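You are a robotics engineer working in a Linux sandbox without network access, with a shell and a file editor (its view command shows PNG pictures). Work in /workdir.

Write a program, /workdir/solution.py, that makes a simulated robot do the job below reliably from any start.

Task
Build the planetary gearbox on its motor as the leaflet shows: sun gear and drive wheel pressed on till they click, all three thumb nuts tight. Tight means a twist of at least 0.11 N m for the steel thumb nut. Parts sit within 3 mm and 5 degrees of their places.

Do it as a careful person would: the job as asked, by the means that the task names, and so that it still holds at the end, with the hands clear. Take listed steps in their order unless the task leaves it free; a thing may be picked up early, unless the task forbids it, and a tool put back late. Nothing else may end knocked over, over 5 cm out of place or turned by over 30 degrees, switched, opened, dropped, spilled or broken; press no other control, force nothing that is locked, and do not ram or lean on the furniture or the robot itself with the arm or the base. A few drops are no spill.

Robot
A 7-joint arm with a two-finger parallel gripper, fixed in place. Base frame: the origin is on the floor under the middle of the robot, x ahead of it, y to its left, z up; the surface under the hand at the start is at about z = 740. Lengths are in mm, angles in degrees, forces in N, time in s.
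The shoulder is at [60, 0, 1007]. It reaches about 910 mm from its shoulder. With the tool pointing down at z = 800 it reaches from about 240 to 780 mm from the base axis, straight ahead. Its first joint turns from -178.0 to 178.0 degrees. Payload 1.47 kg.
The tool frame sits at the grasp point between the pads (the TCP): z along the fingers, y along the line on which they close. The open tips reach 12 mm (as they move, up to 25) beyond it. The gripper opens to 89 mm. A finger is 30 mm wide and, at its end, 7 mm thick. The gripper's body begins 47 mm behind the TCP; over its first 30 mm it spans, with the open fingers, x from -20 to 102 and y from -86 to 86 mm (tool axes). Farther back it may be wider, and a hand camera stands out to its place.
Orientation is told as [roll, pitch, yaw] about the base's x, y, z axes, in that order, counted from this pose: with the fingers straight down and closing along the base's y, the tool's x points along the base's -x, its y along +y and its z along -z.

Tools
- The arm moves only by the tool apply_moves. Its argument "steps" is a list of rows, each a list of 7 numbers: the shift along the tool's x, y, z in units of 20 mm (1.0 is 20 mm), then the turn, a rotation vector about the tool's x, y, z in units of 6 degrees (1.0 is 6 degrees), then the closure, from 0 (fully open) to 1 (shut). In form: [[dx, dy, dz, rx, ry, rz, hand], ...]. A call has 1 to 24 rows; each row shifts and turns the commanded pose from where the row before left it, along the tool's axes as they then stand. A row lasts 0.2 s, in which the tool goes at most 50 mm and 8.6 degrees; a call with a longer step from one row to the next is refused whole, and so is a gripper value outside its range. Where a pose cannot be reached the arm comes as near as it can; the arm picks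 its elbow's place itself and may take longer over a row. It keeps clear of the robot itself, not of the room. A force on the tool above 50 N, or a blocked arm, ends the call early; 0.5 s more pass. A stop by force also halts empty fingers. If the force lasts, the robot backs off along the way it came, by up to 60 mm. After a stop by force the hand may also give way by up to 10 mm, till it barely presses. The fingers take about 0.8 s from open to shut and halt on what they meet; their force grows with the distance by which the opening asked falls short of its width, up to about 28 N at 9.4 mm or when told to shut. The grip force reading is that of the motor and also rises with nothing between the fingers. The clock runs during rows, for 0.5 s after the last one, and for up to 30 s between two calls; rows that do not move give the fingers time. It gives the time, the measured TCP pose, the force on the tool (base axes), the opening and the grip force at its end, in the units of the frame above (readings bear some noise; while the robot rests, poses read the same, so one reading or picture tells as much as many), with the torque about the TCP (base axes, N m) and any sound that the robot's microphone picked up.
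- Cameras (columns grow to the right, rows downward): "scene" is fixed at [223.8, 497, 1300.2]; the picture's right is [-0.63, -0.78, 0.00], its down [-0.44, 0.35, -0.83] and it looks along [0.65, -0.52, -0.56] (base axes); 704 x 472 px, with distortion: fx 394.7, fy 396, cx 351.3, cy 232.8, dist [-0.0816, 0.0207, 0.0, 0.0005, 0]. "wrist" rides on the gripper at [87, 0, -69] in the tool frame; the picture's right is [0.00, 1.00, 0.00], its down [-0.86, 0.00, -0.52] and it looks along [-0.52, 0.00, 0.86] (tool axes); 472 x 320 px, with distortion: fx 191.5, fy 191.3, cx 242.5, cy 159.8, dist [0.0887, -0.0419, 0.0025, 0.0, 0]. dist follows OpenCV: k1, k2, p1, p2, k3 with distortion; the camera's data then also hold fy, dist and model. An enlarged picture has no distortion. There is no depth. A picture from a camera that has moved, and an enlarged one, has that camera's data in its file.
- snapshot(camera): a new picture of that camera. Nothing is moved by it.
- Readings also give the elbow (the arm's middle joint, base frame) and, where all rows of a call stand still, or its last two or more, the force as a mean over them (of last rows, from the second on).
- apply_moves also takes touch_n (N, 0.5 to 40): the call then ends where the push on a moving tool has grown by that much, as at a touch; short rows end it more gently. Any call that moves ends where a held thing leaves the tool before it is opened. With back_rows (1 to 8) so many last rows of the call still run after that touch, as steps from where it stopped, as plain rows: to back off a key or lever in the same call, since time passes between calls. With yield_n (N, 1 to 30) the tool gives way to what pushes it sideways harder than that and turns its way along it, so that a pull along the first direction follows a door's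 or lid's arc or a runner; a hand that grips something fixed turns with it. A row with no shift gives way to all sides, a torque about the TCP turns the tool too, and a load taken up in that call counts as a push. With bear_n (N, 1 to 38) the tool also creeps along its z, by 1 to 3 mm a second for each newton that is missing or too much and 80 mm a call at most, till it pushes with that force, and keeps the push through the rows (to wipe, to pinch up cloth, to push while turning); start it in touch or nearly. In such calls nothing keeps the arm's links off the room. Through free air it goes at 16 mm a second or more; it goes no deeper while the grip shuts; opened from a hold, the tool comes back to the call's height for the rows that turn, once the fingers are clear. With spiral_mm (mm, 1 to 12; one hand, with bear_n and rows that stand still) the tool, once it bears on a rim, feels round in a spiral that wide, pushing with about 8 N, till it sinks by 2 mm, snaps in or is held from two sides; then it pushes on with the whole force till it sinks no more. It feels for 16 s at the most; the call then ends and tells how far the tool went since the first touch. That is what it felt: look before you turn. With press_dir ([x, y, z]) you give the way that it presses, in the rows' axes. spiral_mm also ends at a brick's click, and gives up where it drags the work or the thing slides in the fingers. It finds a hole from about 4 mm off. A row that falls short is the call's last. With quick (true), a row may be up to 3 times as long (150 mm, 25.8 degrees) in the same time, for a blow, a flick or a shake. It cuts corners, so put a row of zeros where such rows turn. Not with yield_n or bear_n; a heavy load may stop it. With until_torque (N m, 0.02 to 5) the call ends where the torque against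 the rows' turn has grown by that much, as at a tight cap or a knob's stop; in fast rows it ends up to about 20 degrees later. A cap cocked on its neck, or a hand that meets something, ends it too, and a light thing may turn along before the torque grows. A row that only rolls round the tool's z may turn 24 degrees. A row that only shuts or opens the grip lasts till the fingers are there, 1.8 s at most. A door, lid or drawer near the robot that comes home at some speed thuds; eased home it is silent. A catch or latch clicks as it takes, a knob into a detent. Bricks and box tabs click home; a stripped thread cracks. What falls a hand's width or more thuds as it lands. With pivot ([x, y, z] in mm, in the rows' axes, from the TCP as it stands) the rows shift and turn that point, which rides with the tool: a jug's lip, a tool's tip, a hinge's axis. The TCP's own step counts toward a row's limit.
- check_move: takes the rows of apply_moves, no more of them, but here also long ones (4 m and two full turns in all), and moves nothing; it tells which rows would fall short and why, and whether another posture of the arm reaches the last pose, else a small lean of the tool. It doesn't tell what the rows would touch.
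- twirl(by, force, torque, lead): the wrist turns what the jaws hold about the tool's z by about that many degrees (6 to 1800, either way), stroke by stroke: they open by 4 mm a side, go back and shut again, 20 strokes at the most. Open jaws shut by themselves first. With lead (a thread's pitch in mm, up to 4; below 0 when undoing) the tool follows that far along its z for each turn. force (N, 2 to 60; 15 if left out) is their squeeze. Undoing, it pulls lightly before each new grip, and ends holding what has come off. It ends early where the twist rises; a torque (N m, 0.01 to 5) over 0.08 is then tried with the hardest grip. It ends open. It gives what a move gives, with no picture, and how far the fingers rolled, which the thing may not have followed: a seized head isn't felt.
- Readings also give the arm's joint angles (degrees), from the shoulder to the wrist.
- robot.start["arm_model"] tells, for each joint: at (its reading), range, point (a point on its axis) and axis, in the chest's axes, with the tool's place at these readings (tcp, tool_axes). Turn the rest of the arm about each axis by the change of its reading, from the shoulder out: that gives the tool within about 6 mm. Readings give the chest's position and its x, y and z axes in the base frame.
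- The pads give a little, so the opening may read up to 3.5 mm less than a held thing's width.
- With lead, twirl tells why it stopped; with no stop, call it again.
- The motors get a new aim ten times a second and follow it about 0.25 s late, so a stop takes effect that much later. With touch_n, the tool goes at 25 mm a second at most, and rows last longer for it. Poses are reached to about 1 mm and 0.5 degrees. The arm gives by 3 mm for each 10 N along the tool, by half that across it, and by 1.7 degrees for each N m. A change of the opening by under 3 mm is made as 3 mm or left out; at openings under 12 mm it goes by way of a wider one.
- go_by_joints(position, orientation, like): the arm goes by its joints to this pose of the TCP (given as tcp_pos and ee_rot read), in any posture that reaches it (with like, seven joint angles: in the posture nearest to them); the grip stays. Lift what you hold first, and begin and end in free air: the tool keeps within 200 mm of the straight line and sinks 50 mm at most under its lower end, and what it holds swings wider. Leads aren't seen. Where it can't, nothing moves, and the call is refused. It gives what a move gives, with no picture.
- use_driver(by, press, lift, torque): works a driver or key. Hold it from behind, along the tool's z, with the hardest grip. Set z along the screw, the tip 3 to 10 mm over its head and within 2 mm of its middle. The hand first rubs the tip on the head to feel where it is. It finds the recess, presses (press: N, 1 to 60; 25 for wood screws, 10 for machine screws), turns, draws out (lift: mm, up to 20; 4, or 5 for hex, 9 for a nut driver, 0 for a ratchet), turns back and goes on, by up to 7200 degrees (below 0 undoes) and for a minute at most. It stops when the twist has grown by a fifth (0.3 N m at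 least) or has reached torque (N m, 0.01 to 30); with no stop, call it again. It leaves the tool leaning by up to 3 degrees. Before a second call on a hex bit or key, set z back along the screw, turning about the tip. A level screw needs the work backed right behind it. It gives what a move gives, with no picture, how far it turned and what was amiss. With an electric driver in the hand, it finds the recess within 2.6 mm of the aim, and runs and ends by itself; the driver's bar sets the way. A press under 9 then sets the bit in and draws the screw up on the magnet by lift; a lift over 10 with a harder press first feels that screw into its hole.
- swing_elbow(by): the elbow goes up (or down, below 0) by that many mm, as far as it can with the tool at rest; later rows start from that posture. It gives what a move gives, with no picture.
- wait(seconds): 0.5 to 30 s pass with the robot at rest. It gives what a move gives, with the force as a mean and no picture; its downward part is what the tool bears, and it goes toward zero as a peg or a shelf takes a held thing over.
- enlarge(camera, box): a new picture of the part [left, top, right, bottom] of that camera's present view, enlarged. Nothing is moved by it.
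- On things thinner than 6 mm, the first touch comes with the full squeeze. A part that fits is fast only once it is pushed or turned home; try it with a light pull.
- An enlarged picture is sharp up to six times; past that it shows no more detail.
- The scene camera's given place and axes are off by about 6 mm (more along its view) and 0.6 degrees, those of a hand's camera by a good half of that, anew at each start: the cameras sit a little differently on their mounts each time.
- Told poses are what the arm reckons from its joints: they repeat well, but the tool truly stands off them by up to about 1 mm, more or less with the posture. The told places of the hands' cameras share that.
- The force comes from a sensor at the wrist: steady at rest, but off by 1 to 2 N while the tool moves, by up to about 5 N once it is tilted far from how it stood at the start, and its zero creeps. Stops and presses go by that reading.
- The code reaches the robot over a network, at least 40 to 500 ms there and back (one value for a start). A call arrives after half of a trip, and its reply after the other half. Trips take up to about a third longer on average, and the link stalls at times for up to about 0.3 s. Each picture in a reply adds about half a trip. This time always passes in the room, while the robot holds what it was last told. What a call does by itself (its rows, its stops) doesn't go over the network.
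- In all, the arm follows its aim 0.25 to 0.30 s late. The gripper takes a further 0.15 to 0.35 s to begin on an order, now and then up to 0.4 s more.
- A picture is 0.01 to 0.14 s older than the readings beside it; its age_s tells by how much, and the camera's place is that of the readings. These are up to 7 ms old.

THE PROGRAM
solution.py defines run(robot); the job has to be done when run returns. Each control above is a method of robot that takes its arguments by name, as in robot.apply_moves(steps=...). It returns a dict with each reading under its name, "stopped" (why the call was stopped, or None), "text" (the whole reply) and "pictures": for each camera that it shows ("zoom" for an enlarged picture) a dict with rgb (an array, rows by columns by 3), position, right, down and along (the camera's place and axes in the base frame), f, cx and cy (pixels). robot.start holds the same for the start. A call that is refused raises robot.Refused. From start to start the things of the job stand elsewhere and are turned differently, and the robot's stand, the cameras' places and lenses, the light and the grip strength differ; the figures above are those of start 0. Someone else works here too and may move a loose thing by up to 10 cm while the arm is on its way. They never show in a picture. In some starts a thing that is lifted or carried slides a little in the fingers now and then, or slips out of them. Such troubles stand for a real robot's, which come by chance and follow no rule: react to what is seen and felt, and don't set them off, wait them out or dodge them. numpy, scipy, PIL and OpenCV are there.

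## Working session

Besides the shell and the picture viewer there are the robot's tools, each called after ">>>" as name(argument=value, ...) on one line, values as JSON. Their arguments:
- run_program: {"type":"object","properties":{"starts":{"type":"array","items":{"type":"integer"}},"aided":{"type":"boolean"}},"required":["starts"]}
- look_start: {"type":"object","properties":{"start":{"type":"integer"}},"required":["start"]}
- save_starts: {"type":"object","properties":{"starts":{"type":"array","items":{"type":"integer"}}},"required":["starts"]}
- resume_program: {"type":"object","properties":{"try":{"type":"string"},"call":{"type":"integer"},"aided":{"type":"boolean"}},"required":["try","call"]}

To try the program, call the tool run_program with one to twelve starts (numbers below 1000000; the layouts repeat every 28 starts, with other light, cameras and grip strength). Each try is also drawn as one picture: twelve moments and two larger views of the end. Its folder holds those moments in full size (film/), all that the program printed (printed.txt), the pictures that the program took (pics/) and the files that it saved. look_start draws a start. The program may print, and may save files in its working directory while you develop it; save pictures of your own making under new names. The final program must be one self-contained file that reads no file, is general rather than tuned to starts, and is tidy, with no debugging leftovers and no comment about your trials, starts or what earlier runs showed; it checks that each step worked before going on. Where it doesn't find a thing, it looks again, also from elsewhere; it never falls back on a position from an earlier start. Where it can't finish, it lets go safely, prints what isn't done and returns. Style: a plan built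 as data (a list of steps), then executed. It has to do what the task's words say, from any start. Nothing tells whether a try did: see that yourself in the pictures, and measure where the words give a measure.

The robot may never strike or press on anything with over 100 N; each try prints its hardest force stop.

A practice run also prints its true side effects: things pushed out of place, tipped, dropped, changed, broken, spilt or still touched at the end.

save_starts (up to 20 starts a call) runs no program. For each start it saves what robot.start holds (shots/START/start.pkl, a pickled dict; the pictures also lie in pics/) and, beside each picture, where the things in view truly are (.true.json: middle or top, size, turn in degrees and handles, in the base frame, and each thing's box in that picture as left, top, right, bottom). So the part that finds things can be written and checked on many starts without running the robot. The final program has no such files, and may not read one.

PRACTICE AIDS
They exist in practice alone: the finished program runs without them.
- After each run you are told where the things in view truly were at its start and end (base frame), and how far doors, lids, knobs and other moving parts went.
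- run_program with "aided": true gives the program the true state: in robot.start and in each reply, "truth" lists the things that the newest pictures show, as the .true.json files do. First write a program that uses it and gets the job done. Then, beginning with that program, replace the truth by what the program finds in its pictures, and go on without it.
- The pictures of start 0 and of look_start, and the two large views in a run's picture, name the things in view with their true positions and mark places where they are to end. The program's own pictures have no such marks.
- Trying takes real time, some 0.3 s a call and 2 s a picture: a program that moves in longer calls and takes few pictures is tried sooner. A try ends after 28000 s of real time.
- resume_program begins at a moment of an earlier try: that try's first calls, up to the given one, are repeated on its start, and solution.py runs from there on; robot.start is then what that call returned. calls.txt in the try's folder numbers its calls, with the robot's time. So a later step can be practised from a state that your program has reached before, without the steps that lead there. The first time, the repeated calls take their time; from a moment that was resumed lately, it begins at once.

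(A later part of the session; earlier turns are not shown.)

```bash
cd /workdir && cat src/f_plan.py && sed -n 1,300p src/g_build.py
```

```text
# -------------------------------------------------------------------------------------------------- the plan

@dataclass
class Grip:
    """How the fingers meet an upright part."""
    width: float            # between the pads
    tips: float             # the height of the finger tips over the part's underside
    shift: float = 0.0      # where its axis lies along the tool's x
    turns: tuple = (0.0,)   # the tool's headings that will do, in the part's frame

    def holding(self, turn, tilt=0.0):
        """The tool's pose in the part's frame.  The fingers tilt about where they hold it."""
        pivot = (self.shift, 0, tip_length(self.width) - CORNER_RADIUS)
        return tool_pose((0, 0, self.tips + CORNER_RADIUS), turn, tilt) @ pose(np.negative(pivot))


@dataclass
class Step:
    shape: Shape
    guide: Shape            # what is measured to find the seat
    seat: np.ndarray        # the part's place, round the guide's axis and over the motor's plate
    entry: float            # the height over the seat at which it meets what it goes on
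    grip: Grip              # how it is held while it is put in
    push: Grip              # how the finger tips push on its top
    finish: str = "settle"  # the method of Builder that takes it home
    stop: float = 0.0       # the height over the seat down to which it slides freely in the fingers


def every(step, period=360):
    return tuple(range(0, period, step))


PLAN = [
    Step(CARRIER, MOTOR, upright(), 4, Grip(39.6, 0.3, -6, (0, -8, 8)), Grip(20, 27.5, -6)),
    Step(SUN, MOTOR, upright((0, 0, 4.5)), 10.5, Grip(17.4, 2, -11.5), Grip(7.5, 10, -10), "press", 1.2),
    *[Step(PLANET, CARRIER, upright(polar(PIN_CIRCLE, angle, 4.5), 15), 23, Grip(11.5, 11.5, -2, every(5, 30)), Grip(7.5, 18, -2))
      for angle in THIRDS],
    Step(RING, MOTOR, upright(), 43.2, Grip(54.7, 16, -9.5), Grip(45, 28.8, -9.5)),
    Step(OUTPUT, CARRIER, upright((0, 0, 22.5)), 5, Grip(7.9, 23, 0, every(15, 120)), Grip(0, 35.8)),
    Step(COVER, RING, upright((0, 0, 28.8)), 21, Grip(29.5, 6.5, 0, every(15, 120)), Grip(22, 13.7)),
    Step(BEARING, COVER, upright((0, 0, 38.3)), 20, Grip(22, 2.3, 0, every(15)), Grip(12, 7), "settle", 2.2),
    *[Step(NUT, COVER, upright(polar(STUD_CIRCLE, angle, 33.9)), 9.3, Grip(16.7, 9.8, 0, every(15)), Grip(8, 16.3), "screw", 6.5)
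      for angle in THIRDS],
    Step(WHEEL, COVER, upright((0, 0, 45.1)), 13.2, Grip(19.9, 8, 0, every(15)), Grip(7.5, 17), "press", 1.3),
]


# ---------------------------------------------------------------------------------------------- the builder

PICK_HOVER = 45.0
SEAT_HOVER = 25.0
CARRY_HEIGHT = 44.0
APPROACH_SLACK = 10.0
RELEASE_SLACK = 5.0
LOOK_OPENING = 60.0
LEAST_CLEARANCE = 1.0
LEAST_SPARE_REACH = 9.0
TILTS = (-22, -11, 0, 12, 25, 38, 50, 62)       # those at which the hand stays clear of the table
# Tilts of the hand with the part's place along its x: at the fingers' lower corner, then at the upper one.
RELAYS = ((0, 0), (12, -11), (20, -11), (28, -11), (35, -11), (42, -11), (-12, 11), (48, -11), (-22, 11), (55, -11),
          (0, -11), (-12, -11), (12, 11), (20, 11), (28, 11), (35, 11))
UNFIT = -100.0                                  # the merit of a pose that has no room
RISKY = -20.0                                   # that of one which may meet something unseen
SPINS = (0, -5, 5, -10, 10)                     # by which a part may have turned since it was seen
SEAT_TOLERANCE = 1.5
SETTLE_FORCE = 10.0
PRESS_FORCES = (24.0, 34.0)
THREAD_PITCH = 1.0
STROKE_LIMIT = 150.0
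TWISTS = (0.16, 0.145, 0.13, 0.12)              # N m; the later ones are for fingers that slip before the first


@dataclass
class Grasp:
    """A way to take a part from the table."""
    width: float
    holding: np.ndarray     # the tool's pose in the part's frame
    direct: bool = False    # whether the part can be put in that way
    swing: float = 0.0      # else, by how much the tool's tilt changes before it is set down again


def in_line(part, seat):
    """Whether a part, if there is one, is right over a seat and turned like it."""
    return part and apart(part.pose, seat) < 2 and abs(wrap(yaw_of(part.pose) - yaw_of(seat), part.shape.period or 1)) < 6


class Builder:
    def __init__(self, robot, plan):
        self.arm = Arm(robot)
        self.camera = Camera(robot, self.arm)
        self.bench = Bench(self.arm, self.camera, [MOTOR] + [step.shape for step in plan])
        self.held = None        # the part in the hand, with its pose in the tool's frame
        self.misses = []        # the tool's poses at which a grasp failed

    def prepare(self):
        """Finds the motor and the parts, and calibrates the camera."""
        arm, bench = self.arm, self.bench
        azimuth = arm.azimuth(arm.pose[:3, 3])
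        azimuth -= 20 * np.sign(azimuth)
        arm.unwind(bench.stations(azimuth)[0])
        bench.survey(KINDS, azimuth)
        if bench.lacks(MOTOR):
            bench.survey(KINDS, azimuth + 19)
        if bench.lacks(MOTOR):
            raise Trouble("the motor was not found")
        bench.calibrate()
        bench.survey(KINDS, arm.azimuth(bench.motor.pose[:3, 3]))

    # ------------------------------------------------------------------------------------- choosing grasps

    def in_range(self, tool):
        above = raised(tool, self.bench.table + TRAVEL_HEIGHT - tool[2, 3])
        return (abs(self.arm.wrist_turn(tool)) < WRIST_LIMIT
                and min(self.arm.spare_reach(tool), self.arm.spare_reach(above)) > LEAST_SPARE_REACH)

    def merit(self, tool, room):
        """How good a pose is; `room` gives the hand's clearance there."""
        if not self.in_range(tool):
            return 10 * UNFIT
        clearance = room()
        return min(clearance, 6.0) - (self.arm.wrist_turn(tool) / 110) ** 2 + UNFIT * (clearance < LEAST_CLEARANCE)

    def table_merit(self, grasp, part):
        """The merit of a grasp on a part that is on the table."""
        bench, tool = self.bench, part.pose @ grasp.holding
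        wide, narrow = hand_at(grasp.width + APPROACH_SLACK), hand_at(grasp.width + 3)

        def room():
            others = [thing for thing in bench.things if thing is not part] + bench.built
            free = min(bench.clearance(tool, wide, others) - 2, bench.leaflet_clearance(tool, wide, part))
            own = 1.0 if has_fallen(part.pose) or grasp.swing else min(bench.clearance(tool, hand, [part]) for hand in (wide, narrow))
            return free if own > 0.9 else min(free, own - 1)

        risks = [part.shape in bench.falls and bench.leaflet_clearance(tool, wide, part, gap=0) < 0]
        risks += [apart(miss, tool) < 20 and np.linalg.norm(turn_of(inverse(miss) @ tool)) < 25 for miss in self.misses]
        return self.merit(tool, room) + RISKY * sum(risks)

    def seat_of(self, step, guide=None):
        """Where the step's part belongs; a planet gear is turned so that it meshes with the sun gear."""
        bench = self.bench
        guide = (guide or bench.in_stack(step.guide)).pose
        mesh = wrap(yaw_of(guide) - yaw_of(bench.in_stack(SUN).pose), 30) if step.shape is PLANET else 0.0
        return upright((*guide[:2, 3], bench.motor.pose[2, 3]), yaw_of(guide)) @ step.seat @ upright(yaw=mesh)

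    def best_seating(self, step, holding):
        """Of the equal ways to seat a part that is held like this, the best as (merit, its spin)."""
        def merit(spin):
            tool = self.seat_of(step) @ upright((0, 0, step.stop + 0.5), spin) @ holding
            return self.merit(tool, lambda: min(self.bench.clearance(tool, hand_at(step.grip.width + slack), self.bench.stack)
                                                for slack in (0, RELEASE_SLACK)))

        return max((merit(spin), spin) for spin in every(step.shape.period or 15))

    def choose_grasp(self, step, part):
        """The best grasp in which the part can be put in; else one in which it can be set down better, or None."""
        grip, period = step.grip, step.shape.period
        seatings = np.array([self.best_seating(step, grip.holding(turn))[0] if period else 0 for turn in grip.turns])
        seatings = np.minimum(seatings - min(seatings.max(), 0), 0)
        direct = [(seating, Grasp(grip.width, grip.holding(turn + spin), True))
                  for turn, seating in zip(grip.turns, seatings) for spin in every(period or 360)]
        first = self.righting_grasps(part) if has_fallen(part.pose) else [] if is_askew(part.pose) else [direct]
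        best = UNFIT / 2, None
        for options in chain(first, self.relay_grasps(grip, part)):
            best = max([best] + [(bonus + self.table_merit(grasp, part), grasp) for bonus, grasp in options],
                       key=lambda option: option[0])
            if best[0] > RISKY / 2:
                break
        return best[1]

    def relay_grasps(self, grip, part):
        """Groups of grasps, the easiest first, in which a part can be taken to a better place."""
        shape, lean, ground = part.shape, lean_of(part.pose), part.shape.lowest(part.pose)
        level = upright((*part.middle[:2], ground), bearing(part.pose[:2, 2]))
        if not has_fallen(part.pose):
            level = raised(upright(transform(part.pose, (0, 0, grip.tips)), yaw_of(part.pose)), -grip.tips)
            higher = [shape.height - 7] if shape is RING else [grip.tips + 2.5] * (shape.radius < 11)
            grips = [replace(grip, tips=tips, turns=every(5)) for tips in [grip.tips] + higher]
        elif lean > INVERTED_LEAN:
            grips = [Grip(2 * shape.radius, shape.height - 6, turns=every(5))]
        else:
            turns = [side + skew for side in (0, 180) for skew in range(-20, 21, 5)]
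            grips = [Grip(width, part.middle[2] - ground - depth, turns=np.add(turns, turn))
                     for width, turn in ((2 * shape.radius, 0), (shape.height + 2, 90)) for depth in (4, 1.5)]
        for tilt, shift in RELAYS:
            usable = [other for other in (replace(other, shift=shift) for other in grips)
                      if hand_at(other.width).lowest(level @ other.holding(0, tilt)) > self.bench.table + 0.2]
            yield [(-0.2 * other.tips, Grasp(other.width, inverse(part.pose) @ level @ other.holding(turn, tilt)))
                   for other in usable for turn in other.turns]

    def righting_grasps(self, part):
        """Groups of grasps across a fallen part, those first that let it be turned up farthest and set down softest."""
        shape, lean, ground = part.shape, lean_of(part.pose), part.shape.lowest(part.pose)
        width, top_side = 2 * shape.radius - 0.3, bearing(part.pose[:2, 2])
        waist = transform(part.pose, (0, 0, shape.waist))
        waist[2] = max(waist[2], ground + 6.5)
        hand, groups = hand_at(width), []
        for tilt, way, along in product(TILTS, (1, -1), (-8, -5, -2, 1, 4)):
            swing = np.clip(tilt + way * lean, TILTS[0], TILTS[-1]) - tilt
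            headings = every(20) if lean > INVERTED_LEAN else [top_side + 90 - 90 * way]
            tools = [tool_pose(waist, heading, tilt) @ pose((-along, 0, 3.5 - tip_length(width))) for heading in headings]
            if swing and hand.lowest(tools[0]) > ground + 0.7:
                grasps = [Grasp(width, inverse(part.pose) @ tool, swing=swing) for tool in tools]
                end = tool_pose((0, 0, 0), 0, tilt + swing)
                drop = max(0.0, shape.lowest(end @ inverse(grasps[0].holding)) - hand.lowest(end))
                cost = (lean - abs(swing)) / 6 + drop / 4 + (abs(tilt) + abs(tilt + swing)) / 100
                groups.append((cost, [(0, grasp) for grasp in grasps]))
        return [options for _, options in sorted(groups, key=lambda group: group[0])]

    # ------------------------------------------------------------------------------------------ fetching

    def next_part(self, shape, near):
        """The loose part of this kind to take next; if none is known, it is looked for from a place outward."""
        bench = self.bench
        if bench.lacks(shape):
            bench.look_at(near, [shape])
        for offset in (0, 19, -10):
            if not bench.of_kind(shape):
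                bench.survey([shape], self.arm.azimuth(near) + offset)
            if not bench.of_kind(shape):
                bench.mirages.clear()
                bench.falls.setdefault(shape, near)
        if not bench.of_kind(shape):
            raise Trouble(f"no {shape.name} was found")
        return min(bench.of_kind(shape), key=lambda part: has_fallen(part.pose))

    def fetch(self, step):
        """Takes the step's part from the table, so that it can be put in."""
        arm, bench, shape = self.arm, self.bench, step.shape
        place = bench.motor.pose[:3, 3]
        for _ in range(16):
            part = self.next_part(shape, place)
            place = bench.ground(part.middle)
            part.pose = shape.laid(part.pose, place)
            grasp = self.choose_grasp(step, part)
            if not grasp:
                bench.forget(part)
                continue
            arm.set_opening(grasp.width + APPROACH_SLACK)
            bench.travel(raised(part.pose @ grasp.holding, PICK_HOVER))
            if not self.confirm(part, place) or self.table_merit(grasp, part) < UNFIT:
                continue
            if not self.take(part, grasp):
                self.misses.append(part.pose @ grasp.holding)
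                bench.look_at(place, [kind for kind in KINDS[1:] if kind in bench.wanted])
                continue
            bench.things.remove(part)
            if grasp.direct:
                return
            self.set_down(grasp.swing)
        raise Trouble(f"the {shape.name} could not be taken")

    def confirm(self, part, place):
        """Measures a loose part from close by; tells whether it lies as expected."""
        bench, camera, shape = self.bench, self.camera, part.shape
        fallen = shape in bench.falls
        view = camera.aim_at(part.middle, shape.radius + 14 + 8 * fallen)
        self.arm.aim = camera.tool_at(view.told)
        seen = search(view, shape, place, 10 + 6 * fallen, [camera.fingers(view)] + bench.blockers(place),
                      fallen=fallen, before=part)
        if not seen or seen.quality < (FAIR_FIT if has_fallen(seen.pose) else GOOD_FIT):
            bench.forget(part)
            return False
        expected, period = part.pose, 1 if has_fallen(seen.pose) and shape is not CARRIER else shape.period or 1
        part.pose = max((seen.pose @ upright(yaw=spin) for spin in every(period)), key=lambda frame: frame[:3, 0] @ expected[:3, 0])
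        return apart(expected, part.pose) < 4 and np.linalg.norm(turn_of(inverse(expected) @ part.pose)) < 8

    def take(self, part, grasp):
        """Goes down to the part and grips it; tells whether that worked."""
        arm, tool = self.arm, part.pose @ grasp.holding
        way = arm.line(raised(tool, 2), step=5) + arm.line(tool, step=1, start=raised(tool, 2))
        if not arm.follow(way, touch_n=4) and arm.pose[2, 3] > tool[2, 3] + 0.3:
            arm.follow(arm.line(raised(arm.aim, tool[2, 3] - arm.pose[2, 3]), step=0.5), touch_n=4)
        if arm.pose[2, 3] < tool[2, 3] + (1.5 if grasp.direct else 5):
            arm.grip(0, rest=1)
            if abs(arm.opening - grasp.width + 1) < (3 if grasp.direct else 8):
                arm.held_width = arm.opening
                self.held = Found(part.shape, inverse(arm.pose) @ part.pose)
                if not grasp.direct or self.look_at_held(part) > FAIR_FIT:
                    return True
        self.let_go(grasp.width + APPROACH_SLACK, PICK_HOVER)
        return False

    def look_at_held(self, standing=None):
        """Measures how the part sits between the pads, and tells how well it shows.

        `standing` is the part as it was seen before the pads centred it, if it has not been lifted since.
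        """
        shape, camera = self.held.shape, self.camera
        view = camera.aim_at(shape.middle(self.arm.pose @ self.held.pose), shape.radius + 8)
        tool = camera.tool_at(view.told)
        guess, spins = tool @ self.held.pose, (0,)
        if standing:
            guess = shifted(standing.pose, -transform(inverse(tool), standing.middle)[1] * tool[:3, 1])
            spins = SPINS if shape.period else spins
        seen = fit(view, shape, guess, [camera.fingers(view)], (2, 1, 0.02), (0.02, 0.02, 5), yaw_of(tool), spins)
        self.held = replace(seen, pose=inverse(tool) @ seen.pose)
        return seen.quality

    def has_slid(self):
        """Looks at the held part again; tells whether it has moved between the pads."""
        before = self.held
        if self.look_at_held() > 0.62 * before.quality and np.linalg.norm(self.held.pose[:3, 3] - before.pose[:3, 3]) < 1.2:
            return False
        self.held = before
        return True

    def lowest(self, tool):
        """The height of the lowest point of the hand and the held part."""
        return min(self.held.shape.lowest(tool @ self.held.pose), hand_at(round(self.arm.opening)).lowest(tool))

    def carry(self, target):
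        """Takes the held part to the target: slowly and low, as long as the motor is not in the way."""
        arm, bench, hand = self.arm, self.bench, hand_at(round(self.arm.opening))

        def lifted(tool, height):
            return raised(tool, max(0.0, height - self.lowest(tool)))

        def beside_motor(tool):
            return (apart(tool, bench.motor.pose) > MOTOR.radius + max(self.held.shape.radius, 30) + 5
                    and bench.clearance(tool, hand, bench.stack) > 8)

        start = lifted(arm.aim, bench.table + CARRY_HEIGHT)
        way = arm.swing(arm.placed((*target[:2, 3], start[2, 3]), start), start, step=18)
        low = [start] + list(takewhile(beside_motor, way))
        turn = arm.swing(arm.placed(low[-1][:3, 3], target), low[-1])
        low += takewhile(beside_motor, turn)
        if len(low) <= len(way) + len(turn):
            height = max(lifted(tool, bench.stack_top + 10)[2, 3] for tool in (low[-1], target))
            up, over = (raised(tool, height - tool[2, 3]) for tool in (low[-1], target))
            low += arm.line(up, start=low[-1]) + [up] + arm.swing(over, up, step=25)
        arm.go(arm.line(start, step=15) + low[1:] + arm.line(target, step=15, start=low[-1]))

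    def set_down(self, swing=0.0):
        """Puts the held part on a free place of the table, with the tool's tilt changed by `swing`."""
        arm, bench, shape = self.arm, self.bench, self.held.shape
        grasp, options = Grasp(round(arm.opening), inverse(self.held.pose), swing=swing), []
        for rank, spot in enumerate(bench.free_spots(arm.pose[:3, 3])):
            tools = [tool_pose(spot, arm.azimuth(spot) + turn, tilt_of(arm.aim) + swing) for turn in range(-150, 151, 15)]
            parts = [Found(shape, shape.laid(tool @ self.held.pose, spot)) for tool in tools]
            merit, part = max(((self.table_merit(grasp, part), part) for part in parts), key=lambda option: option[0])
            options.append((0.3 * rank - merit, rank, part))
        for _, _, part in sorted(options)[:3]:
            tool = part.pose @ grasp.holding
            tool = raised(tool, bench.table - self.lowest(tool))
            self.carry(raised(tool, CARRY_HEIGHT))
```

```bash
cd /workdir && sed -n 300,590p src/g_build.py
```

```text
            self.carry(raised(tool, CARRY_HEIGHT))
            arm.follow(arm.line(raised(tool, 10), step=5) + arm.line(raised(tool, -5), step=1.2, start=raised(tool, 10)), touch_n=3)
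            if arm.pose[2, 3] < tool[2, 3] + 10:
                break
        self.let_go(grasp.width + APPROACH_SLACK, PICK_HOVER)
        if lean_of(part.pose) < 45:
            part.pose = shape.laid(upright(yaw=yaw_of(part.pose)), (*part.middle[:2], bench.table))
        part.handled = has_fallen(part.pose)
        bench.things.append(part)

    def let_go(self, opening, rise):
        self.arm.grip(opening, rest=1)
        self.held = None
        self.arm.follow(self.arm.line(raised(self.arm.aim, rise), step=12), rest=1)
        self.arm.aim = self.arm.pose

    # ---------------------------------------------------------------------------------------- putting in

    def measure(self, thing, **options):
        """Where the motor or a part on it shows now."""
        view = self.camera.aim_at(thing.middle, min(thing.shape.radius + 8, 54))
        return fit(view, thing.shape, thing.pose, self.blockers(view, thing), **options)

    def blockers(self, view, thing=None):
        """All that may hide a thing on the motor in a picture just taken."""
        held = [(self.held.shape, self.camera.tool_at(view.told) @ self.held.pose)] if self.held else []
        return [self.camera.fingers(view)] + [(other.shape, other.pose) for other in self.bench.stack if other is not thing] + held

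    def follow_gears(self):
        """Notes how the carrier and the sun gear have turned on the motor."""
        bench = self.bench
        if not self.held:
            self.arm.grip(LOOK_OPENING)
        for shape, riders in ((CARRIER, (CARRIER, PLANET)), (SUN, (SUN,))):
            gear = bench.in_stack(shape)
            seen = self.measure(gear, spins=SPINS)
            if seen.quality > GOOD_FIT:
                turn = gear.pose @ upright(yaw=yaw_of(seen.pose) - yaw_of(gear.pose)) @ inverse(gear.pose)
                for thing in bench.built:
                    thing.pose = turn @ thing.pose if thing.shape in riders else thing.pose

    def locate(self, step):
        """Looks at the step's seat from two sides; gives the seat, and the part if that stands on or close beside it."""
        arm, shape, holding = self.arm, step.shape, step.grip.holding
        (_, spin), turn = max((self.best_seating(step, holding(turn)), turn) for turn in step.grip.turns)
        above = self.seat_of(step) @ upright((0, 0, self.hover(step)), spin)
        finds = []
        arm.set_opening(LOOK_OPENING)
        for aside in (np.copysign(90, arm.wrist_turn(above @ holding(turn))), 0):
            self.bench.travel(above @ holding(turn - aside))
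            if step.guide is CARRIER:
                self.follow_gears()
            seat = self.seat_of(step) @ upright(yaw=spin)
            view = self.camera.aim_at(shape.middle(raised(seat, step.entry / 2)), shape.radius + step.entry / 3 + 12)
            options = (search(view, shape, raised(seat, gap)[:3, 3], 8, self.blockers(view), slack=3)
                       for gap in np.arange(0, step.entry + 6, 4))
            finds.append([found for found in options if found and found.quality > FAIR_FIT])
        parts = [part for part in map(seen_twice, product(*finds)) if part and part.pose[2, 3] > seat[2, 3] - 2]
        return seat, max(parts, key=lambda part: part.quality, default=None)

    def hover(self, step):
        """The height over its seat at which the part is clear of all that is built."""
        return max(step.entry + SEAT_HOVER, self.bench.stack_top + 10 - self.seat_of(step)[2, 3])

    def put_in(self, step, wary):
        """Takes the held part to its seat and slides it on; gives the seat, or None if it has to be gripped anew."""
        arm, bench = self.arm, self.bench
        spin = upright(yaw=self.best_seating(step, inverse(self.held.pose))[1])
        seat = self.seat_of(step) @ spin
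        self.carry(raised(seat, self.hover(step)) @ inverse(self.held.pose))
        for attempt in range(3):
            if self.has_slid() and wary:
                break
            guide = self.measure(bench.in_stack(step.guide), spins=SPINS if attempt else (0,))
            arm.aim = self.camera.tool_at(guide.view.told)
            if guide.quality > FAIR_FIT:
                seat = self.seat_of(step, guide) @ spin
            arm.go(arm.line(raised(seat, step.entry + 6) @ inverse(self.held.pose), step=10))
            if self.slide_on(step, seat):
                return seat
            arm.go(arm.line(raised(arm.aim, self.hover(step) - self.gap(seat)), step=10))
        self.set_down()
        return None

    def gap(self, seat):
        """How high the held part is over its seat."""
        return (self.arm.pose @ self.held.pose)[2, 3] - seat[2, 3]

    def lower(self, step, seat):
        """Lowers the held part till it touches; gives the gap that is left."""
        arm = self.arm
        arm.follow(arm.line(raised(arm.aim, step.stop - 3 - self.gap(seat)), step=1.5), touch_n=5)
        if arm.opening < arm.held_width - 3:
            raise Dropped
        return self.gap(seat)

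    def slide_on(self, step, seat):
        """Lowers the held part, and feels round where it is held up; tells whether it is on."""
        deep = step.stop + SEAT_TOLERANCE
        for _ in range(3):
            gap = self.lower(step, seat)
            if gap < deep:
                break
            self.arm.follow([], rest=6, bear_n=8, spiral_mm=2.5)
            if not deep < self.gap(seat) < gap - 1.5:
                break
        return self.gap(seat) < max(deep, step.entry - 5)

    # ---------------------------------------------------------------------------------------- taking home

    def push(self, step, seat, force=0.0):
        """Touches the part's top with the finger tips and pushes on it; gives its height over the seat."""
        arm = self.arm
        tool = seat @ step.push.holding(yaw_of(arm.aim) - yaw_of(seat))
        arm.grip(step.push.width)
        arm.go(arm.line(raised(tool, step.entry + 3), step=10))
        touched = arm.follow(arm.line(raised(tool, -4), step=1.5), touch_n=4)
        if touched and force:
            arm.follow([], rest=12, bear_n=force)
        height = arm.pose[2, 3] - tool[2, 3]
        arm.follow(arm.line(raised(arm.aim, 0.7 * force + 8), step=8))
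        arm.go(arm.line(seat @ raised(step.grip.holding(yaw_of(tool) - yaw_of(seat)), PICK_HOVER)))
        if height < -2 * SEAT_TOLERANCE:
            raise Dropped
        return height

    def shows_at(self, step, where):
        self.arm.grip(LOOK_OPENING)
        seen = self.measure(Found(step.shape, where), shift=(0.3, 0.3, 3), widths=(2, 1.2, 0.7, 0.4, 0.3, 0.3),
                            spins=SPINS if step.shape is PLANET else (0,))
        return seen.quality > GOOD_FIT and abs(seen.pose[2, 3] - where[2, 3]) < SEAT_TOLERANCE

    def settle(self, step, seat):
        """Lets go of a part that slides home, and helps it down if need be; tells whether it is home."""
        down = self.held and self.gap(seat) < SEAT_TOLERANCE
        self.let_go(step.grip.width + RELEASE_SLACK, PICK_HOVER)
        if not step.stop:
            if down and self.shows_at(step, seat):
                return True
            seat, part = self.locate(step)
            if in_line(part, seat) and part.pose[2, 3] < seat[2, 3] + SEAT_TOLERANCE:
                return True
        height = self.push(step, seat, SETTLE_FORCE)
        if height > SEAT_TOLERANCE:
            self.take_back(step, raised(seat, height))
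        return height <= SEAT_TOLERANCE

    def grip_at(self, step, where):
        """Grips a part that is over its seat; tells whether that worked."""
        grasp = Grasp(step.grip.width, step.grip.holding(yaw_of(self.arm.aim) - yaw_of(where)), True)
        self.arm.grip(grasp.width + RELEASE_SLACK)
        return self.take(Found(step.shape, where), grasp)

    def draw_off(self, step, where):
        """Grips a part that is over its seat and lifts it clear; tells whether that worked."""
        arm = self.arm
        if self.grip_at(step, where) and not arm.follow(arm.line(raised(arm.aim, self.hover(step)), step=3), touch_n=15):
            return True
        self.let_go(step.grip.width + RELEASE_SLACK, PICK_HOVER)
        return False

    def take_back(self, step, where):
        """Draws off a part that is not home."""
        if not self.draw_off(step, where):
            _, part = self.locate(step)
            if not part:
                raise Dropped
            if not self.draw_off(step, part.pose):
                raise Trouble(f"the {step.shape.name} sticks, and is not known to be home")

    def press(self, step, seat):
        """Lets go of the part and presses it on till it clicks.  One that goes down silently is upside down."""
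        arm, shape = self.arm, step.shape
        self.let_go(step.grip.width + RELEASE_SLACK, shape.height + 5)
        for force in PRESS_FORCES:
            height = self.push(step, seat, force)
            if arm.clicked and height < SEAT_TOLERANCE + 1:
                return True
        self.take_back(step, raised(seat, max(height, 0.0)))
        if height < step.stop:
            self.held.pose = self.held.pose @ pose((0, 0, shape.height), (180, 0, 0))
            self.bench.falls[shape] = seat[:3, 3]
            self.set_down()
        return False

    def screw(self, step, seat):
        """Turns the held nut down its stud, stroke by stroke, till it takes the twist."""
        arm, opening = self.arm, step.grip.width + RELEASE_SLACK
        if not (self.held or self.grip_at(step, raised(seat, self.push(step, seat)))):
            raise Dropped
        gap, twists, down, tight = self.gap(seat), list(TWISTS), False, False
        self.held, arm.held_width = None, 0.0
        for _ in range(18):
            if not down:
                bearing_on, by = raised(arm.aim, -0.8), arm.wrist_turn(arm.aim) + STROKE_LIMIT
                down = bool(arm.follow([arm.aim, bearing_on] + arm.roll(by, 23.5, bearing_on), until_torque=0.07))
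                gap = max(0.0, gap - THREAD_PITCH * by / 360)
            elif arm.follow(arm.roll(72, 3), until_torque=twists.pop(0)):
                arm.follow(arm.roll(6, 2))
                tight = True
                break
            elif not twists:
                break
            else:
                down = False
            arm.grip(opening)
            back = arm.roll(arm.wrist_turn(arm.aim) - STROKE_LIMIT * (not down), 23.5)
            arm.follow(back + [raised(seat, gap) @ step.grip.holding(yaw_of(back[-1]) - yaw_of(seat))])
            arm.grip(0)
        self.let_go(opening, PICK_HOVER)
        if not tight or not (self.shows_at(step, seat) or abs(self.push(step, seat)) < SEAT_TOLERANCE + 1):
            raise Trouble(f"the {step.shape.name} is not tight on its seat")
        return True

    # ------------------------------------------------------------------------------------------ the steps

    def perform(self, step):
        """Does one step of the plan, and tries again after a slip."""
        bench, dropped = self.bench, False
        self.misses.clear()
        if step.guide is CARRIER:
            self.follow_gears()
        for attempt in range(8):
            try:
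                seat, dropped = self.recover(step) if dropped else None, False
                if seat is None and not self.held:
                    self.fetch(step)
                self.arm.clicked = False
                if seat is None:
                    seat = self.put_in(step, wary=attempt < 4)
                if seat is not None and getattr(self, step.finish)(step, seat):
                    bench.built.append(Found(step.shape, self.seat_of(step)))
                    bench.wanted.remove(step.shape)
                    return
            except Dropped:
                dropped = True
        raise Trouble(f"the {step.shape.name} would not go in")

    def recover(self, step):
        """Looks for the part that fell; gives its seat if it has gone on there by itself."""
        arm, bench, shape = self.arm, self.bench, step.shape
        place = bench.falls[shape] = arm.pose[:3, 3]
        near_seat = self.held and apart(arm.pose, self.seat_of(step)) < 100
        bench.mirages.clear()
        self.let_go(step.grip.width + RELEASE_SLACK, PICK_HOVER)
        if near_seat:
            seat, part = self.locate(step)
            if in_line(part, seat):
                return seat
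            if part and self.draw_off(step, part.pose):
                self.set_down()
                return None
        bench.look_at(place, [shape])
        bench.survey([shape], arm.azimuth(place))
        return None

    def retire(self):
        """Sets down what is held and takes the hand clear."""
        arm, bench = self.arm, self.bench
        if self.held:
            with suppress(Dropped):
                arm.follow(arm.line(raised(arm.aim, max(0.0, bench.stack_top + 10 - self.lowest(arm.aim))), step=6))
                self.set_down()
        if arm.closure > 0 and arm.reading["grasp_force"] > 5:
            self.let_go(arm.opening + RELEASE_SLACK, PICK_HOVER)
        bench.travel(bench.stations(arm.azimuth(arm.aim[:3, 3]))[0])
        arm.grip(FULL_OPENING)


def run(robot):
    builder = Builder(robot, PLAN)
    done = 0
    try:
        builder.prepare()
        for step in PLAN:
            builder.perform(step)
            done += 1
        print("The gearbox is built.")
    except (Trouble, robot.Refused) as trouble:
        print(f"Stopped: {trouble}.  Not done:", ", ".join(step.shape.name for step in PLAN[done:]))
    try:
        builder.retire()
    except (Trouble, robot.Refused) as trouble:
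        print(f"The hand could not be taken clear: {trouble}.")
```

```bash
cd /workdir && sed -n 66,140p src/c_vision.py; cat dev_run.py; cat hook.py; cat ed.py; cat summ.py
```

```text
        tensor = np.zeros_like(self.image)
        for view in views:
            corners = (view.on_plane(view.corners(), z)[:, :2] - self.low) / grain
            first, last = np.clip([corners.min(0), corners.max(0)], 0, self.size).astype(int)
            if min(last - first) < 4:
                continue
            plane = np.array([[grain, 0, low[0] + grain * first[0]], [0, grain, low[1] + grain * first[1]], [0, 0, z],
                              [0, 0, 1]])
            lens = np.array([[view.focal, 0, view.centre[0]], [0, view.focal, view.centre[1]], [0, 0, 1]])
            excess = grain * view.focal / (self.eye[2] - z)
            source = cv2.GaussianBlur(view.smooth, (0, 0), 0.4 * excess) if excess > 1.5 else view.smooth
            flat = cv2.warpPerspective(source, lens @ inverse(view.camera)[:3] @ plane, tuple(last - first),
                                       flags=cv2.INTER_LINEAR | cv2.WARP_INVERSE_MAP, borderValue=(-1e3,) * 3)
            inside = cv2.erode(flat[..., 0], np.ones((5, 5)))[..., None] >= 0
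            dx, dy = (cv2.Sobel(flat, -1, *order, scale=1 / 8) for order in ((1, 0), (0, 1)))
            xx, yy, xy = (np.einsum("ijk,ijk->ij", *pair) for pair in ((dx, dx), (dy, dy), (dx, dy)))
            window = np.s_[first[1]:last[1], first[0]:last[0]]
            np.copyto(tensor[window], np.dstack([xx - yy, 2 * xy, xx + yy]), where=inside)
            np.copyto(self.image[window], flat, where=inside)
        strengths = tensor[::3, ::3, 2]
        floor = 0.03 + (8 * np.percentile(strengths[strengths > 0], 30) if strengths.any() else 0)
        self.lines = [cv2.GaussianBlur(tensor[..., k] / (tensor[..., 2] + floor), (0, 0), 0.7) for k in (0, 1)]

    def scale(self, z):
        return (self.eye[2] - self.z) / (self.eye[2] - z)

    def cells(self, points):
        """Where points show in this view."""
        return (self.eye[:2] + (points[..., :2] - self.eye[:2]) * self.scale(points[..., 2:]) - self.low) / self.grain

    def circle_fit(self, radius, z):
        """For each cell, how well a circle at height z over it runs along edges."""
        scale = self.scale(z)
        radius = radius * scale / self.grain
        x, y = np.meshgrid(*[np.arange(-int(radius) - 2, int(radius) + 3)] * 2)
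        weight = np.maximum(0, 1 - np.abs(np.hypot(x, y) - radius))
        fit = sum(cv2.filter2D(lines, -1, weight * part(2 * np.arctan2(y, x)) / weight.sum())
                  for lines, part in zip(self.lines, (np.cos, np.sin)))
        mapping = np.column_stack([scale * np.eye(2), self.cells(np.array([*self.low, z]))])
        return cv2.warpAffine(fit, mapping, tuple(self.size), flags=cv2.INTER_LINEAR | cv2.WARP_INVERSE_MAP)

    def peaks(self, scores, least, z, count):
        """The highest peaks of a map, as (score, position at height z)."""
        rows, columns = np.nonzero((scores >= cv2.dilate(scores, np.ones((7, 7)))) & (scores > least))
        best = np.argsort(-scores[rows, columns])[:count]
        return [(scores[rows[k], columns[k]], np.array([*(self.low + self.grain * np.array([columns[k], rows[k]])), z]))
                for k in best]

    def candidates(self, shape, z, count):
        """The places where the circles of a shape standing at height z fit best, as (score, position)."""
        return self.peaks(np.mean([self.circle_fit(radius, z + rise) for radius, rise in shape.rims], 0), 0.12, z, count)

    def clutter(self, size):
        """The places round which edges run in many directions, as they do on a small thing but not in wood."""
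        blurred = [cv2.GaussianBlur(lines, (0, 0), size / self.grain) for lines in (np.hypot(*self.lines), *self.lines)]
        return [place for _, place in self.peaks(blurred[0] - np.hypot(*blurred[1:]), 0.15, self.z, 200)]

    def alignment(self, cells, along):
        """How well edges run through these cells in these directions, which are given as complex numbers."""
        double = np.exp(2j * np.angle(along))
        return -(sample(self.lines[0], cells) * double.real + sample(self.lines[1], cells) * double.imag)

    def best_lies(self, shape, position, reach):
        """The poses near a position, well apart in heading or in lean, at which a fallen shape fits best."""
        steps = np.arange(-reach, reach + 0.1, 2 * self.grain)
        shifts = np.array([(x, y, 0) for x in steps for y in steps])
        options = []
        for lean, spin in product(shape.rests, {shape.period * k / 4 for k in range(4)}):
            for heading in range(0, 360 if lean < 180 else shape.period or 1, 8):
                frame = shape.laid(upright(yaw=heading) @ pose(turn=(0, lean, 0)) @ upright(yaw=spin), position)
                edges = shape.visible_edges(frame, self.eye)
                points = transform(frame, edges[:, :3])
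                along = (self.cells(points + edges[:, 3:] @ frame[:3, :3].T) - self.cells(points)) @ (1, 1j)
                scores = (self.alignment(self.cells(points + shifts[:, None]), along) - 0.25) @ np.abs(along)
                options.append((scores.max(), lean, heading, shifted(frame, shifts[scores.argmax()])))
import sys; sys.path.insert(0,'/workdir')
import gb,hook,traceback
from gb import *
from hook import say,f1
def run(robot):
    robot=hook.spy(robot);hook.watch()
    B=Builder(robot,PLAN);arm=B.arm;b=B.bench;cam=B.camera
    try:
        B.prepare()
        for t in b.things: say('THING',t.shape.name,f1(t.pose[:3,3]),'%.2f'%t.quality)
        for k,st in enumerate(PLAN):
            hook.checkpoint(B,k);say('STEP',k,st.shape.name)
            B.perform(st)
        hook.checkpoint(B,13);B.retire()
        print('done')
    except Exception as e:
        print('TROUBLE',repr(e)[:100]);say(traceback.format_exc());hook.evidence(robot)
"""Dev-only logging around gb."""
import gb, pickle, time, json, numpy as np, cv2, sys, os
from gb import *
LOG=[];N=[0];T0=time.time()
def f1(a,n=1): return '['+' '.join(f'{x:.{n}f}' for x in np.ravel(a))+']'
STD=('stopped','text','clock','tcp_pos','ee_rot','ft_force','wrist_torque','gripper_width','grasp_force','joint angles','elbow',"joints allow a turn about the tool's z of",'chest position','chest axes','truth','pictures','mean force')
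FORCE={'at':None}
class Spy:
    def __init__(s,robot): s.r=robot;s.start=robot.start;s.Refused=robot.Refused;s.n=0;s.truth=None;s.log=open('log.txt','w',buffering=1)
    def __getattr__(s,name):
        def call(**kw):
            s.n+=1
            cut=False
            if name=='apply_moves' and FORCE['at'] is not None:
                k=FORCE['at']
                if k<len(kw['steps']):
                    kw['steps']=kw['steps'][:k+2]+[[0.0]*7]
                    for row in kw['steps'][k:]: row[6]=FORCE['closure']
                    cut=True;FORCE['at']=None
                else: FORCE['at']-=len(kw['steps'])
            try:
                r=getattr(s.r,name)(**kw)
                if cut: r=dict(r,stopped='forced: the held thing left the tool')
            except s.r.Refused as e: say(f'#{s.n} {name} REFUSED {e}');raise
            if r.get('truth'): s.truth=r['truth']
            if 'tcp_pos' in r:
                k={a:b for a,b in kw.items() if a not in('steps','position','orientation','like')}
                ex={a:b for a,b in r.items() if a not in STD and not a.startswith('stop')}
                say(f"#{s.n} t{r['clock']:.0f} {name.replace('apply_moves','mv')}{len(kw.get('steps',[])) or ''} {k or ''} P{f1(r['tcp_pos'])} R{f1(r['ee_rot'])} F{f1(r.get('mean force',r['ft_force']))} T{f1(r['wrist_torque'],2)} w{r['gripper_width']} g{r['grasp_force']} J3 {r['joint angles'][2]:.0f} {'STOP '+r['stopped'].replace('the force on the tool changed by as much as was asked','touch').split('; the commanded')[0].replace('stopped in ','') if r['stopped'] else ''} {ex or ''}")
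            elif name=='check_move': say(f"#{s.n} check {r['text']}")
            return r
        return call
SPY=[None];RAW={}
def say(*a): print(*a,file=SPY[0].log if SPY[0] else sys.stdout)
def overlay(view,shape,where,blockers=(),k=1,im=None):
    if im is None: im=cv2.resize((view.image**2).round().astype(np.uint8),None,fx=k,fy=k,interpolation=cv2.INTER_CUBIC)
    s=Sight(view,shape,lambda n:inverse(view.camera)@where,list(blockers));m=s.match(None,0.4)
    ok=(np.abs(s.misfit(None,m))<0.15+0.5/m[4])&(m[3]>0.1)
    for u,o in zip(view.pixels(transform(where,m[0])),ok):
        cv2.circle(im,tuple(int(round(((v+.5)*k-.5)*16)) for v in u),9,(0,255,0) if o else (255,0,255),-1,cv2.LINE_AA,4)
    return im
def spy(robot,pictures=True):
    s=SPY[0]=Spy(robot);os.makedirs('v',exist_ok=True)
    enl=Camera.enlarge
    def enlarge(self,box):
        v=enl(self,box);v.id=s.n;self.last=v
        if pictures: pickle.dump(dict(rgb=(v.image**2).round().astype(np.uint8),told=v.told,camera=v.camera,f=v.focal,c=v.centre,tool=self.tool_at(v.told),aim=self.arm.aim,w=self.arm.opening),open(f'v/{s.n:04d}.pkl','wb'))
        return v
    Camera.enlarge=enlarge
    fit0=RAW['fit']=gb.fit;search0=gb.search;depth=[0]
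    def report(tag,views,shape,r,blockers,guess=None):
        if r is None: say(f'   {tag} {shape.name} v{[v.id for v in views]} none');return
        say(f'   {tag} {shape.name} v{[v.id for v in views]} {f1(r.pose[:3,3],2)} yaw {yaw_of(r.pose):.1f} lean {lean_of(r.pose):.0f} q {r.quality:.2f} n {r.extent:.0f}'+('' if guess is None else f' d{f1(r.pose[:3,3]-guess[:3,3],2)} {wrap(yaw_of(r.pose)-yaw_of(guess)):.1f}'))
        LOG.append(dict(tag=tag,ids=[v.id for v in views],shape=shape.name,pose=r.pose,q=r.quality,blockers=[(b.name if isinstance(b,Shape) else b.opening,w) for b,w in blockers]))
        pickle.dump(LOG,open('fits.pkl','wb'))
    def fit(view,shape,guess,blockers=(),*a,**k):
        r=fit0(view,shape,guess,blockers,*a,**k)
        if not depth[0]: report('fit',[view],shape,r,blockers,guess)
        return r
    def search(view,shape,position,reach,blockers=(),*a,**k):
        depth[0]+=1
        try: r=search0(view,shape,position,reach,blockers,*a,**k)
        finally: depth[0]-=1
        report('search',[view],shape,r,blockers);return r
    gb.fit=fit;gb.search=search
    return s
def loadview(run,i):
    d=pickle.load(open(f'{run}/v/{i:04d}.pkl','rb'))
    t=d['told'];v=View(dict(rgb=d['rgb'],f=d['f'],cx=d['c'][0],cy=d['c'][1],right=t[:3,0],down=t[:3,1],along=t[:3,2],position=t[:3,3]),d['camera'])
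    v.camera=d['camera'];v.id=i;v.tool=d['tool'];v.w=d['w'];return v
def layout(start):
    th={}
    for s in (start%28,):
        for c in['scene','wrist']:
            for t in json.load(open(f'/workdir/shots/{s}/pics/000_{c}.true.json'))['things']: th[(t['name'],tuple(t['centre']))]=t
    return list(th.values())

def checkpoint(B,k):
    r=B.arm.robot;B.arm.robot=B.camera.robot=None
    for t in B.bench.things+B.bench.built: t.view=None
    last=getattr(B.camera,'last',None);B.camera.last=None
    if B.held: B.held.view=None
    rd=B.arm.reading;B.arm.reading={a:b for a,b in rd.items() if a!='pictures'};B.camera.lens=dict(B.camera.lens)
    pickle.dump(B,open(f'ck_{k}.pkl','wb'));B.arm.robot=B.camera.robot=r
    say(f'=== CHECKPOINT {k} after call {r.n}')
def restore(robot,path,n=0):
    B=pickle.load(open(path,'rb'));B.arm.robot=B.camera.robot=robot;robot.n=n
    S={s.name:s for s in KINDS};b=B.bench
    for t in b.things+b.built+[B.held]*bool(B.held): t.shape=S[t.shape.name]
    b.wanted=[MOTOR]+[st.shape for st in PLAN[len(b.built):]]
    b.falls={S[s.name]:p for s,p in getattr(b,'falls',{}).items()};b.mirages=getattr(b,'mirages',[])
    return B
def evidence(robot,name=None,cams=('scene','wrist')):
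    for c in cams:
        r=robot.snapshot(camera=c)
        say('TRUTH',c,[(t['name'],t['centre'],t['yaw'],t['tilt']) for t in r.get('truth',[]) if (name is None or t['name'].endswith(name))])
def truth_near(shape,mid):
    tr=[t for t in (SPY[0].truth or []) if t['name'].endswith(shape.name) and np.linalg.norm(np.array(t['centre'])-mid)<40]
    return min(tr,key=lambda t:np.linalg.norm(np.array(t['centre'])-mid),default=None)
def wrapm(cls,name,after=None,before=None):
    f=getattr(cls,name)
    def g(self,*a,**k):
        if before: before(self,*a,**k)
        r=f(self,*a,**k)
        if after: after(self,r,*a,**k)
        return r
    setattr(cls,name,g)
def both(*a): say(*a);print(*a)
def watch():
    def held(self,q,standing=None):
        h=self.held;mid=h.shape.middle(self.arm.pose@h.pose);t=truth_near(h.shape,mid)
        say('GRIP' if standing else 'HELD',h.shape.name,f1(h.pose[:3,3],2),'q %.2f'%q,*(('true',f1(np.array(t['centre'])-mid),'tilt',t['tilt']) if t else ()))
    wrapm(Builder,'look_at_held',held)
    def drop(self,step):
        u=self.arm.pose;say('DROP',step.shape.name,'from motor %.0f z %.0f'%(apart(u,self.bench.motor.pose),u[2,3]-740));evidence(self.arm.robot,step.shape.name,('scene',))
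        m=self.bench.motor.pose[:3,3];known=[t.middle for t in self.bench.things+self.bench.built if t.shape is step.shape]
        t=[t for t in SPY[0].truth or [] if t['name'].endswith(step.shape.name) and all(np.linalg.norm(np.array(t['centre'])-k)>5 for k in known)]
        both('DROP',step.shape.name,[(f1(np.array(x['centre'])-(*m[:2],740),0),x['tilt']) for x in t])
    wrapm(Builder,'recover',before=drop)
    wrapm(Builder,'lower',lambda s,r,step,seat:say('GAP',step.shape.name,'%.2f'%r))
    wrapm(Builder,'push',lambda s,r,step,seat,force=0:say('PUSH',step.shape.name,force,'%.2f'%r,s.arm.clicked))
    wrapm(Builder,'has_slid',lambda s,r:r and both('SLID',s.held.shape.name))
    wrapm(Builder,'take_back',before=lambda s,step,w:both('TAKEBACK',step.shape.name))
    wrapm(Builder,'shows_at',lambda s,r,step,seat:say('SHOWS',step.shape.name,r))
    wrapm(Builder,'take',lambda s,r,part,g:r or both('MISSED',part.shape.name))
    def conf(s,r,part,place):
        t=truth_near(part.shape,part.middle)
        say('CONFIRM',part.shape.name,r,part in s.bench.things,f1(part.middle),'lean %.0f to %.0f'%(lean_of(part.pose),bearing(part.pose[:2,2])),*(('true',t['centre'],t['tilt'],t['yaw']) if t else ()))
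    wrapm(Builder,'confirm',conf)
    wrapm(Builder,'choose_grasp',lambda s,g,step,part:both('NOGRASP',part.shape.name,f1(part.middle-s.bench.motor.pose[:3,3],0),round(lean_of(part.pose))) if not g else say('GRASP',part.shape.name,g.direct,'tilt %.0f swing %.0f wrist %.0f'%(tilt_of(part.pose@g.holding),g.swing,s.arm.wrist_turn(part.pose@g.holding))))
    wrapm(Bench,'note',lambda s,r,f:say('NOTE',f.shape.name,r,f1(f.middle),'lean %.0f q %.2f'%(lean_of(f.pose),f.quality)))
    wrapm(Builder,'locate',lambda s,r,step:both('ATSEAT',step.shape.name,r[1] and f1(r[1].pose[:3,3]-r[0][:3,3])+' %.0f q %.2f'%(wrap(yaw_of(r[1].pose)-yaw_of(r[0]),step.shape.period or 1),r[1].quality)))
    def down(s,r,swing=0):
        if swing: both('TURNED',s.bench.things[-1].shape.name,'%.0f'%swing)
    wrapm(Builder,'set_down',down)

def force_drops(B,modes,rng,radii=(35,110)):
    """Opens the fingers once in each of these steps: low, high (near the motor) or over the seat."""
    todo=dict(modes);put=Builder.put_in;go=Arm.go;armed=[None,0]
    def put_in(self,step,wary):
        k=[i for i,s in enumerate(PLAN) if s is step][0]
        armed[:]=todo.pop(k,None),0;return put(self,step,wary)
    def go2(self,path):
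        mode=armed[0];armed[1]+=1
        if mode and B.held and armed[1]==1+(mode=='seat'):
            armed[0]=None;d=[apart(p@B.held.pose,B.bench.motor.pose) for p in path]
            if mode=='high':
                r0=rng.uniform(*radii);k=next((i for i,x in enumerate(d) if x<r0),int(np.argmin(d)))
            elif mode=='low':
                low=[i for i,p in enumerate(path) if B.lowest(p)<B.bench.table+50];k=int(rng.integers(0,max(1,max(low,default=1)-1)))
            else: k=int(rng.integers(0,len(path)))
            FORCE.update(at=k,closure=max(0,1-(self.opening+7)/89));both('FORCE',mode,B.held.shape.name,'r %.0f'%d[k])
        return go(self,path)
    Builder.put_in=put_in;Arm.go=go2
def sub(path,old,new,count=1):
    path='/workdir/'+path
    s=open(path).read()
    assert old in s,(path,old)
    open(path,'w').write(s.replace(old,new,count))
def between(path,a,b,new):
    path='/workdir/'+path
    s=open(path).read();i=s.index(a);j=s.index(b,i) if b else len(s)
    open(path,'w').write(s[:i]+new+s[j:])
import sys,re,glob
for d in sorted(glob.glob(f'/workdir/runs/{sys.argv[1]}_*')):
    L=open(d+'/log.txt').read().split('\n');out=[];cur=''
    for l in L:
        w=l.split()
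        if not w: continue
        if w[0]=='STEP': out.append(cur);cur=w[1]+':'
        elif w[0]=='GRASP' and 'False' in l: cur+=' relay'
        elif w[0]=='GRIP': cur+=' q'+re.search(r'q (\S+)',l).group(1).lstrip('0')
        elif w[0]=='HELD' and 'q ' in l: cur+='/'+re.search(r'q (\S+)',l).group(1).lstrip('0')
        elif w[0]=='GAP': cur+=' g%.1f'%float(w[-1])
        elif w[0]=='PUSH': cur+=' p%.1f%s'%(float(w[-2]),'c'*(w[-1]=='True'))
        elif w[0]=='SHOWS': cur+=' S' if w[-1]=='True' else ' s-'
        elif w[0] in('DROP','SLID','MISSED','TAKEBACK','TURNED'): cur+=' '+w[0]
        elif w[0]=='CONFIRM' and 'False' in l: cur+=' conf-'
        elif 'spiral' in l: cur+=' SPIRAL'
        elif 'until_torque' in l and 'STOP' in l and "0.07" not in l.split('}')[0]: cur+=' T'+re.search(r' T\[\S+ \S+ (\S+)\]',l).group(1)
    print(d[-9:],' | '.join(out[1:]+[cur]))
```

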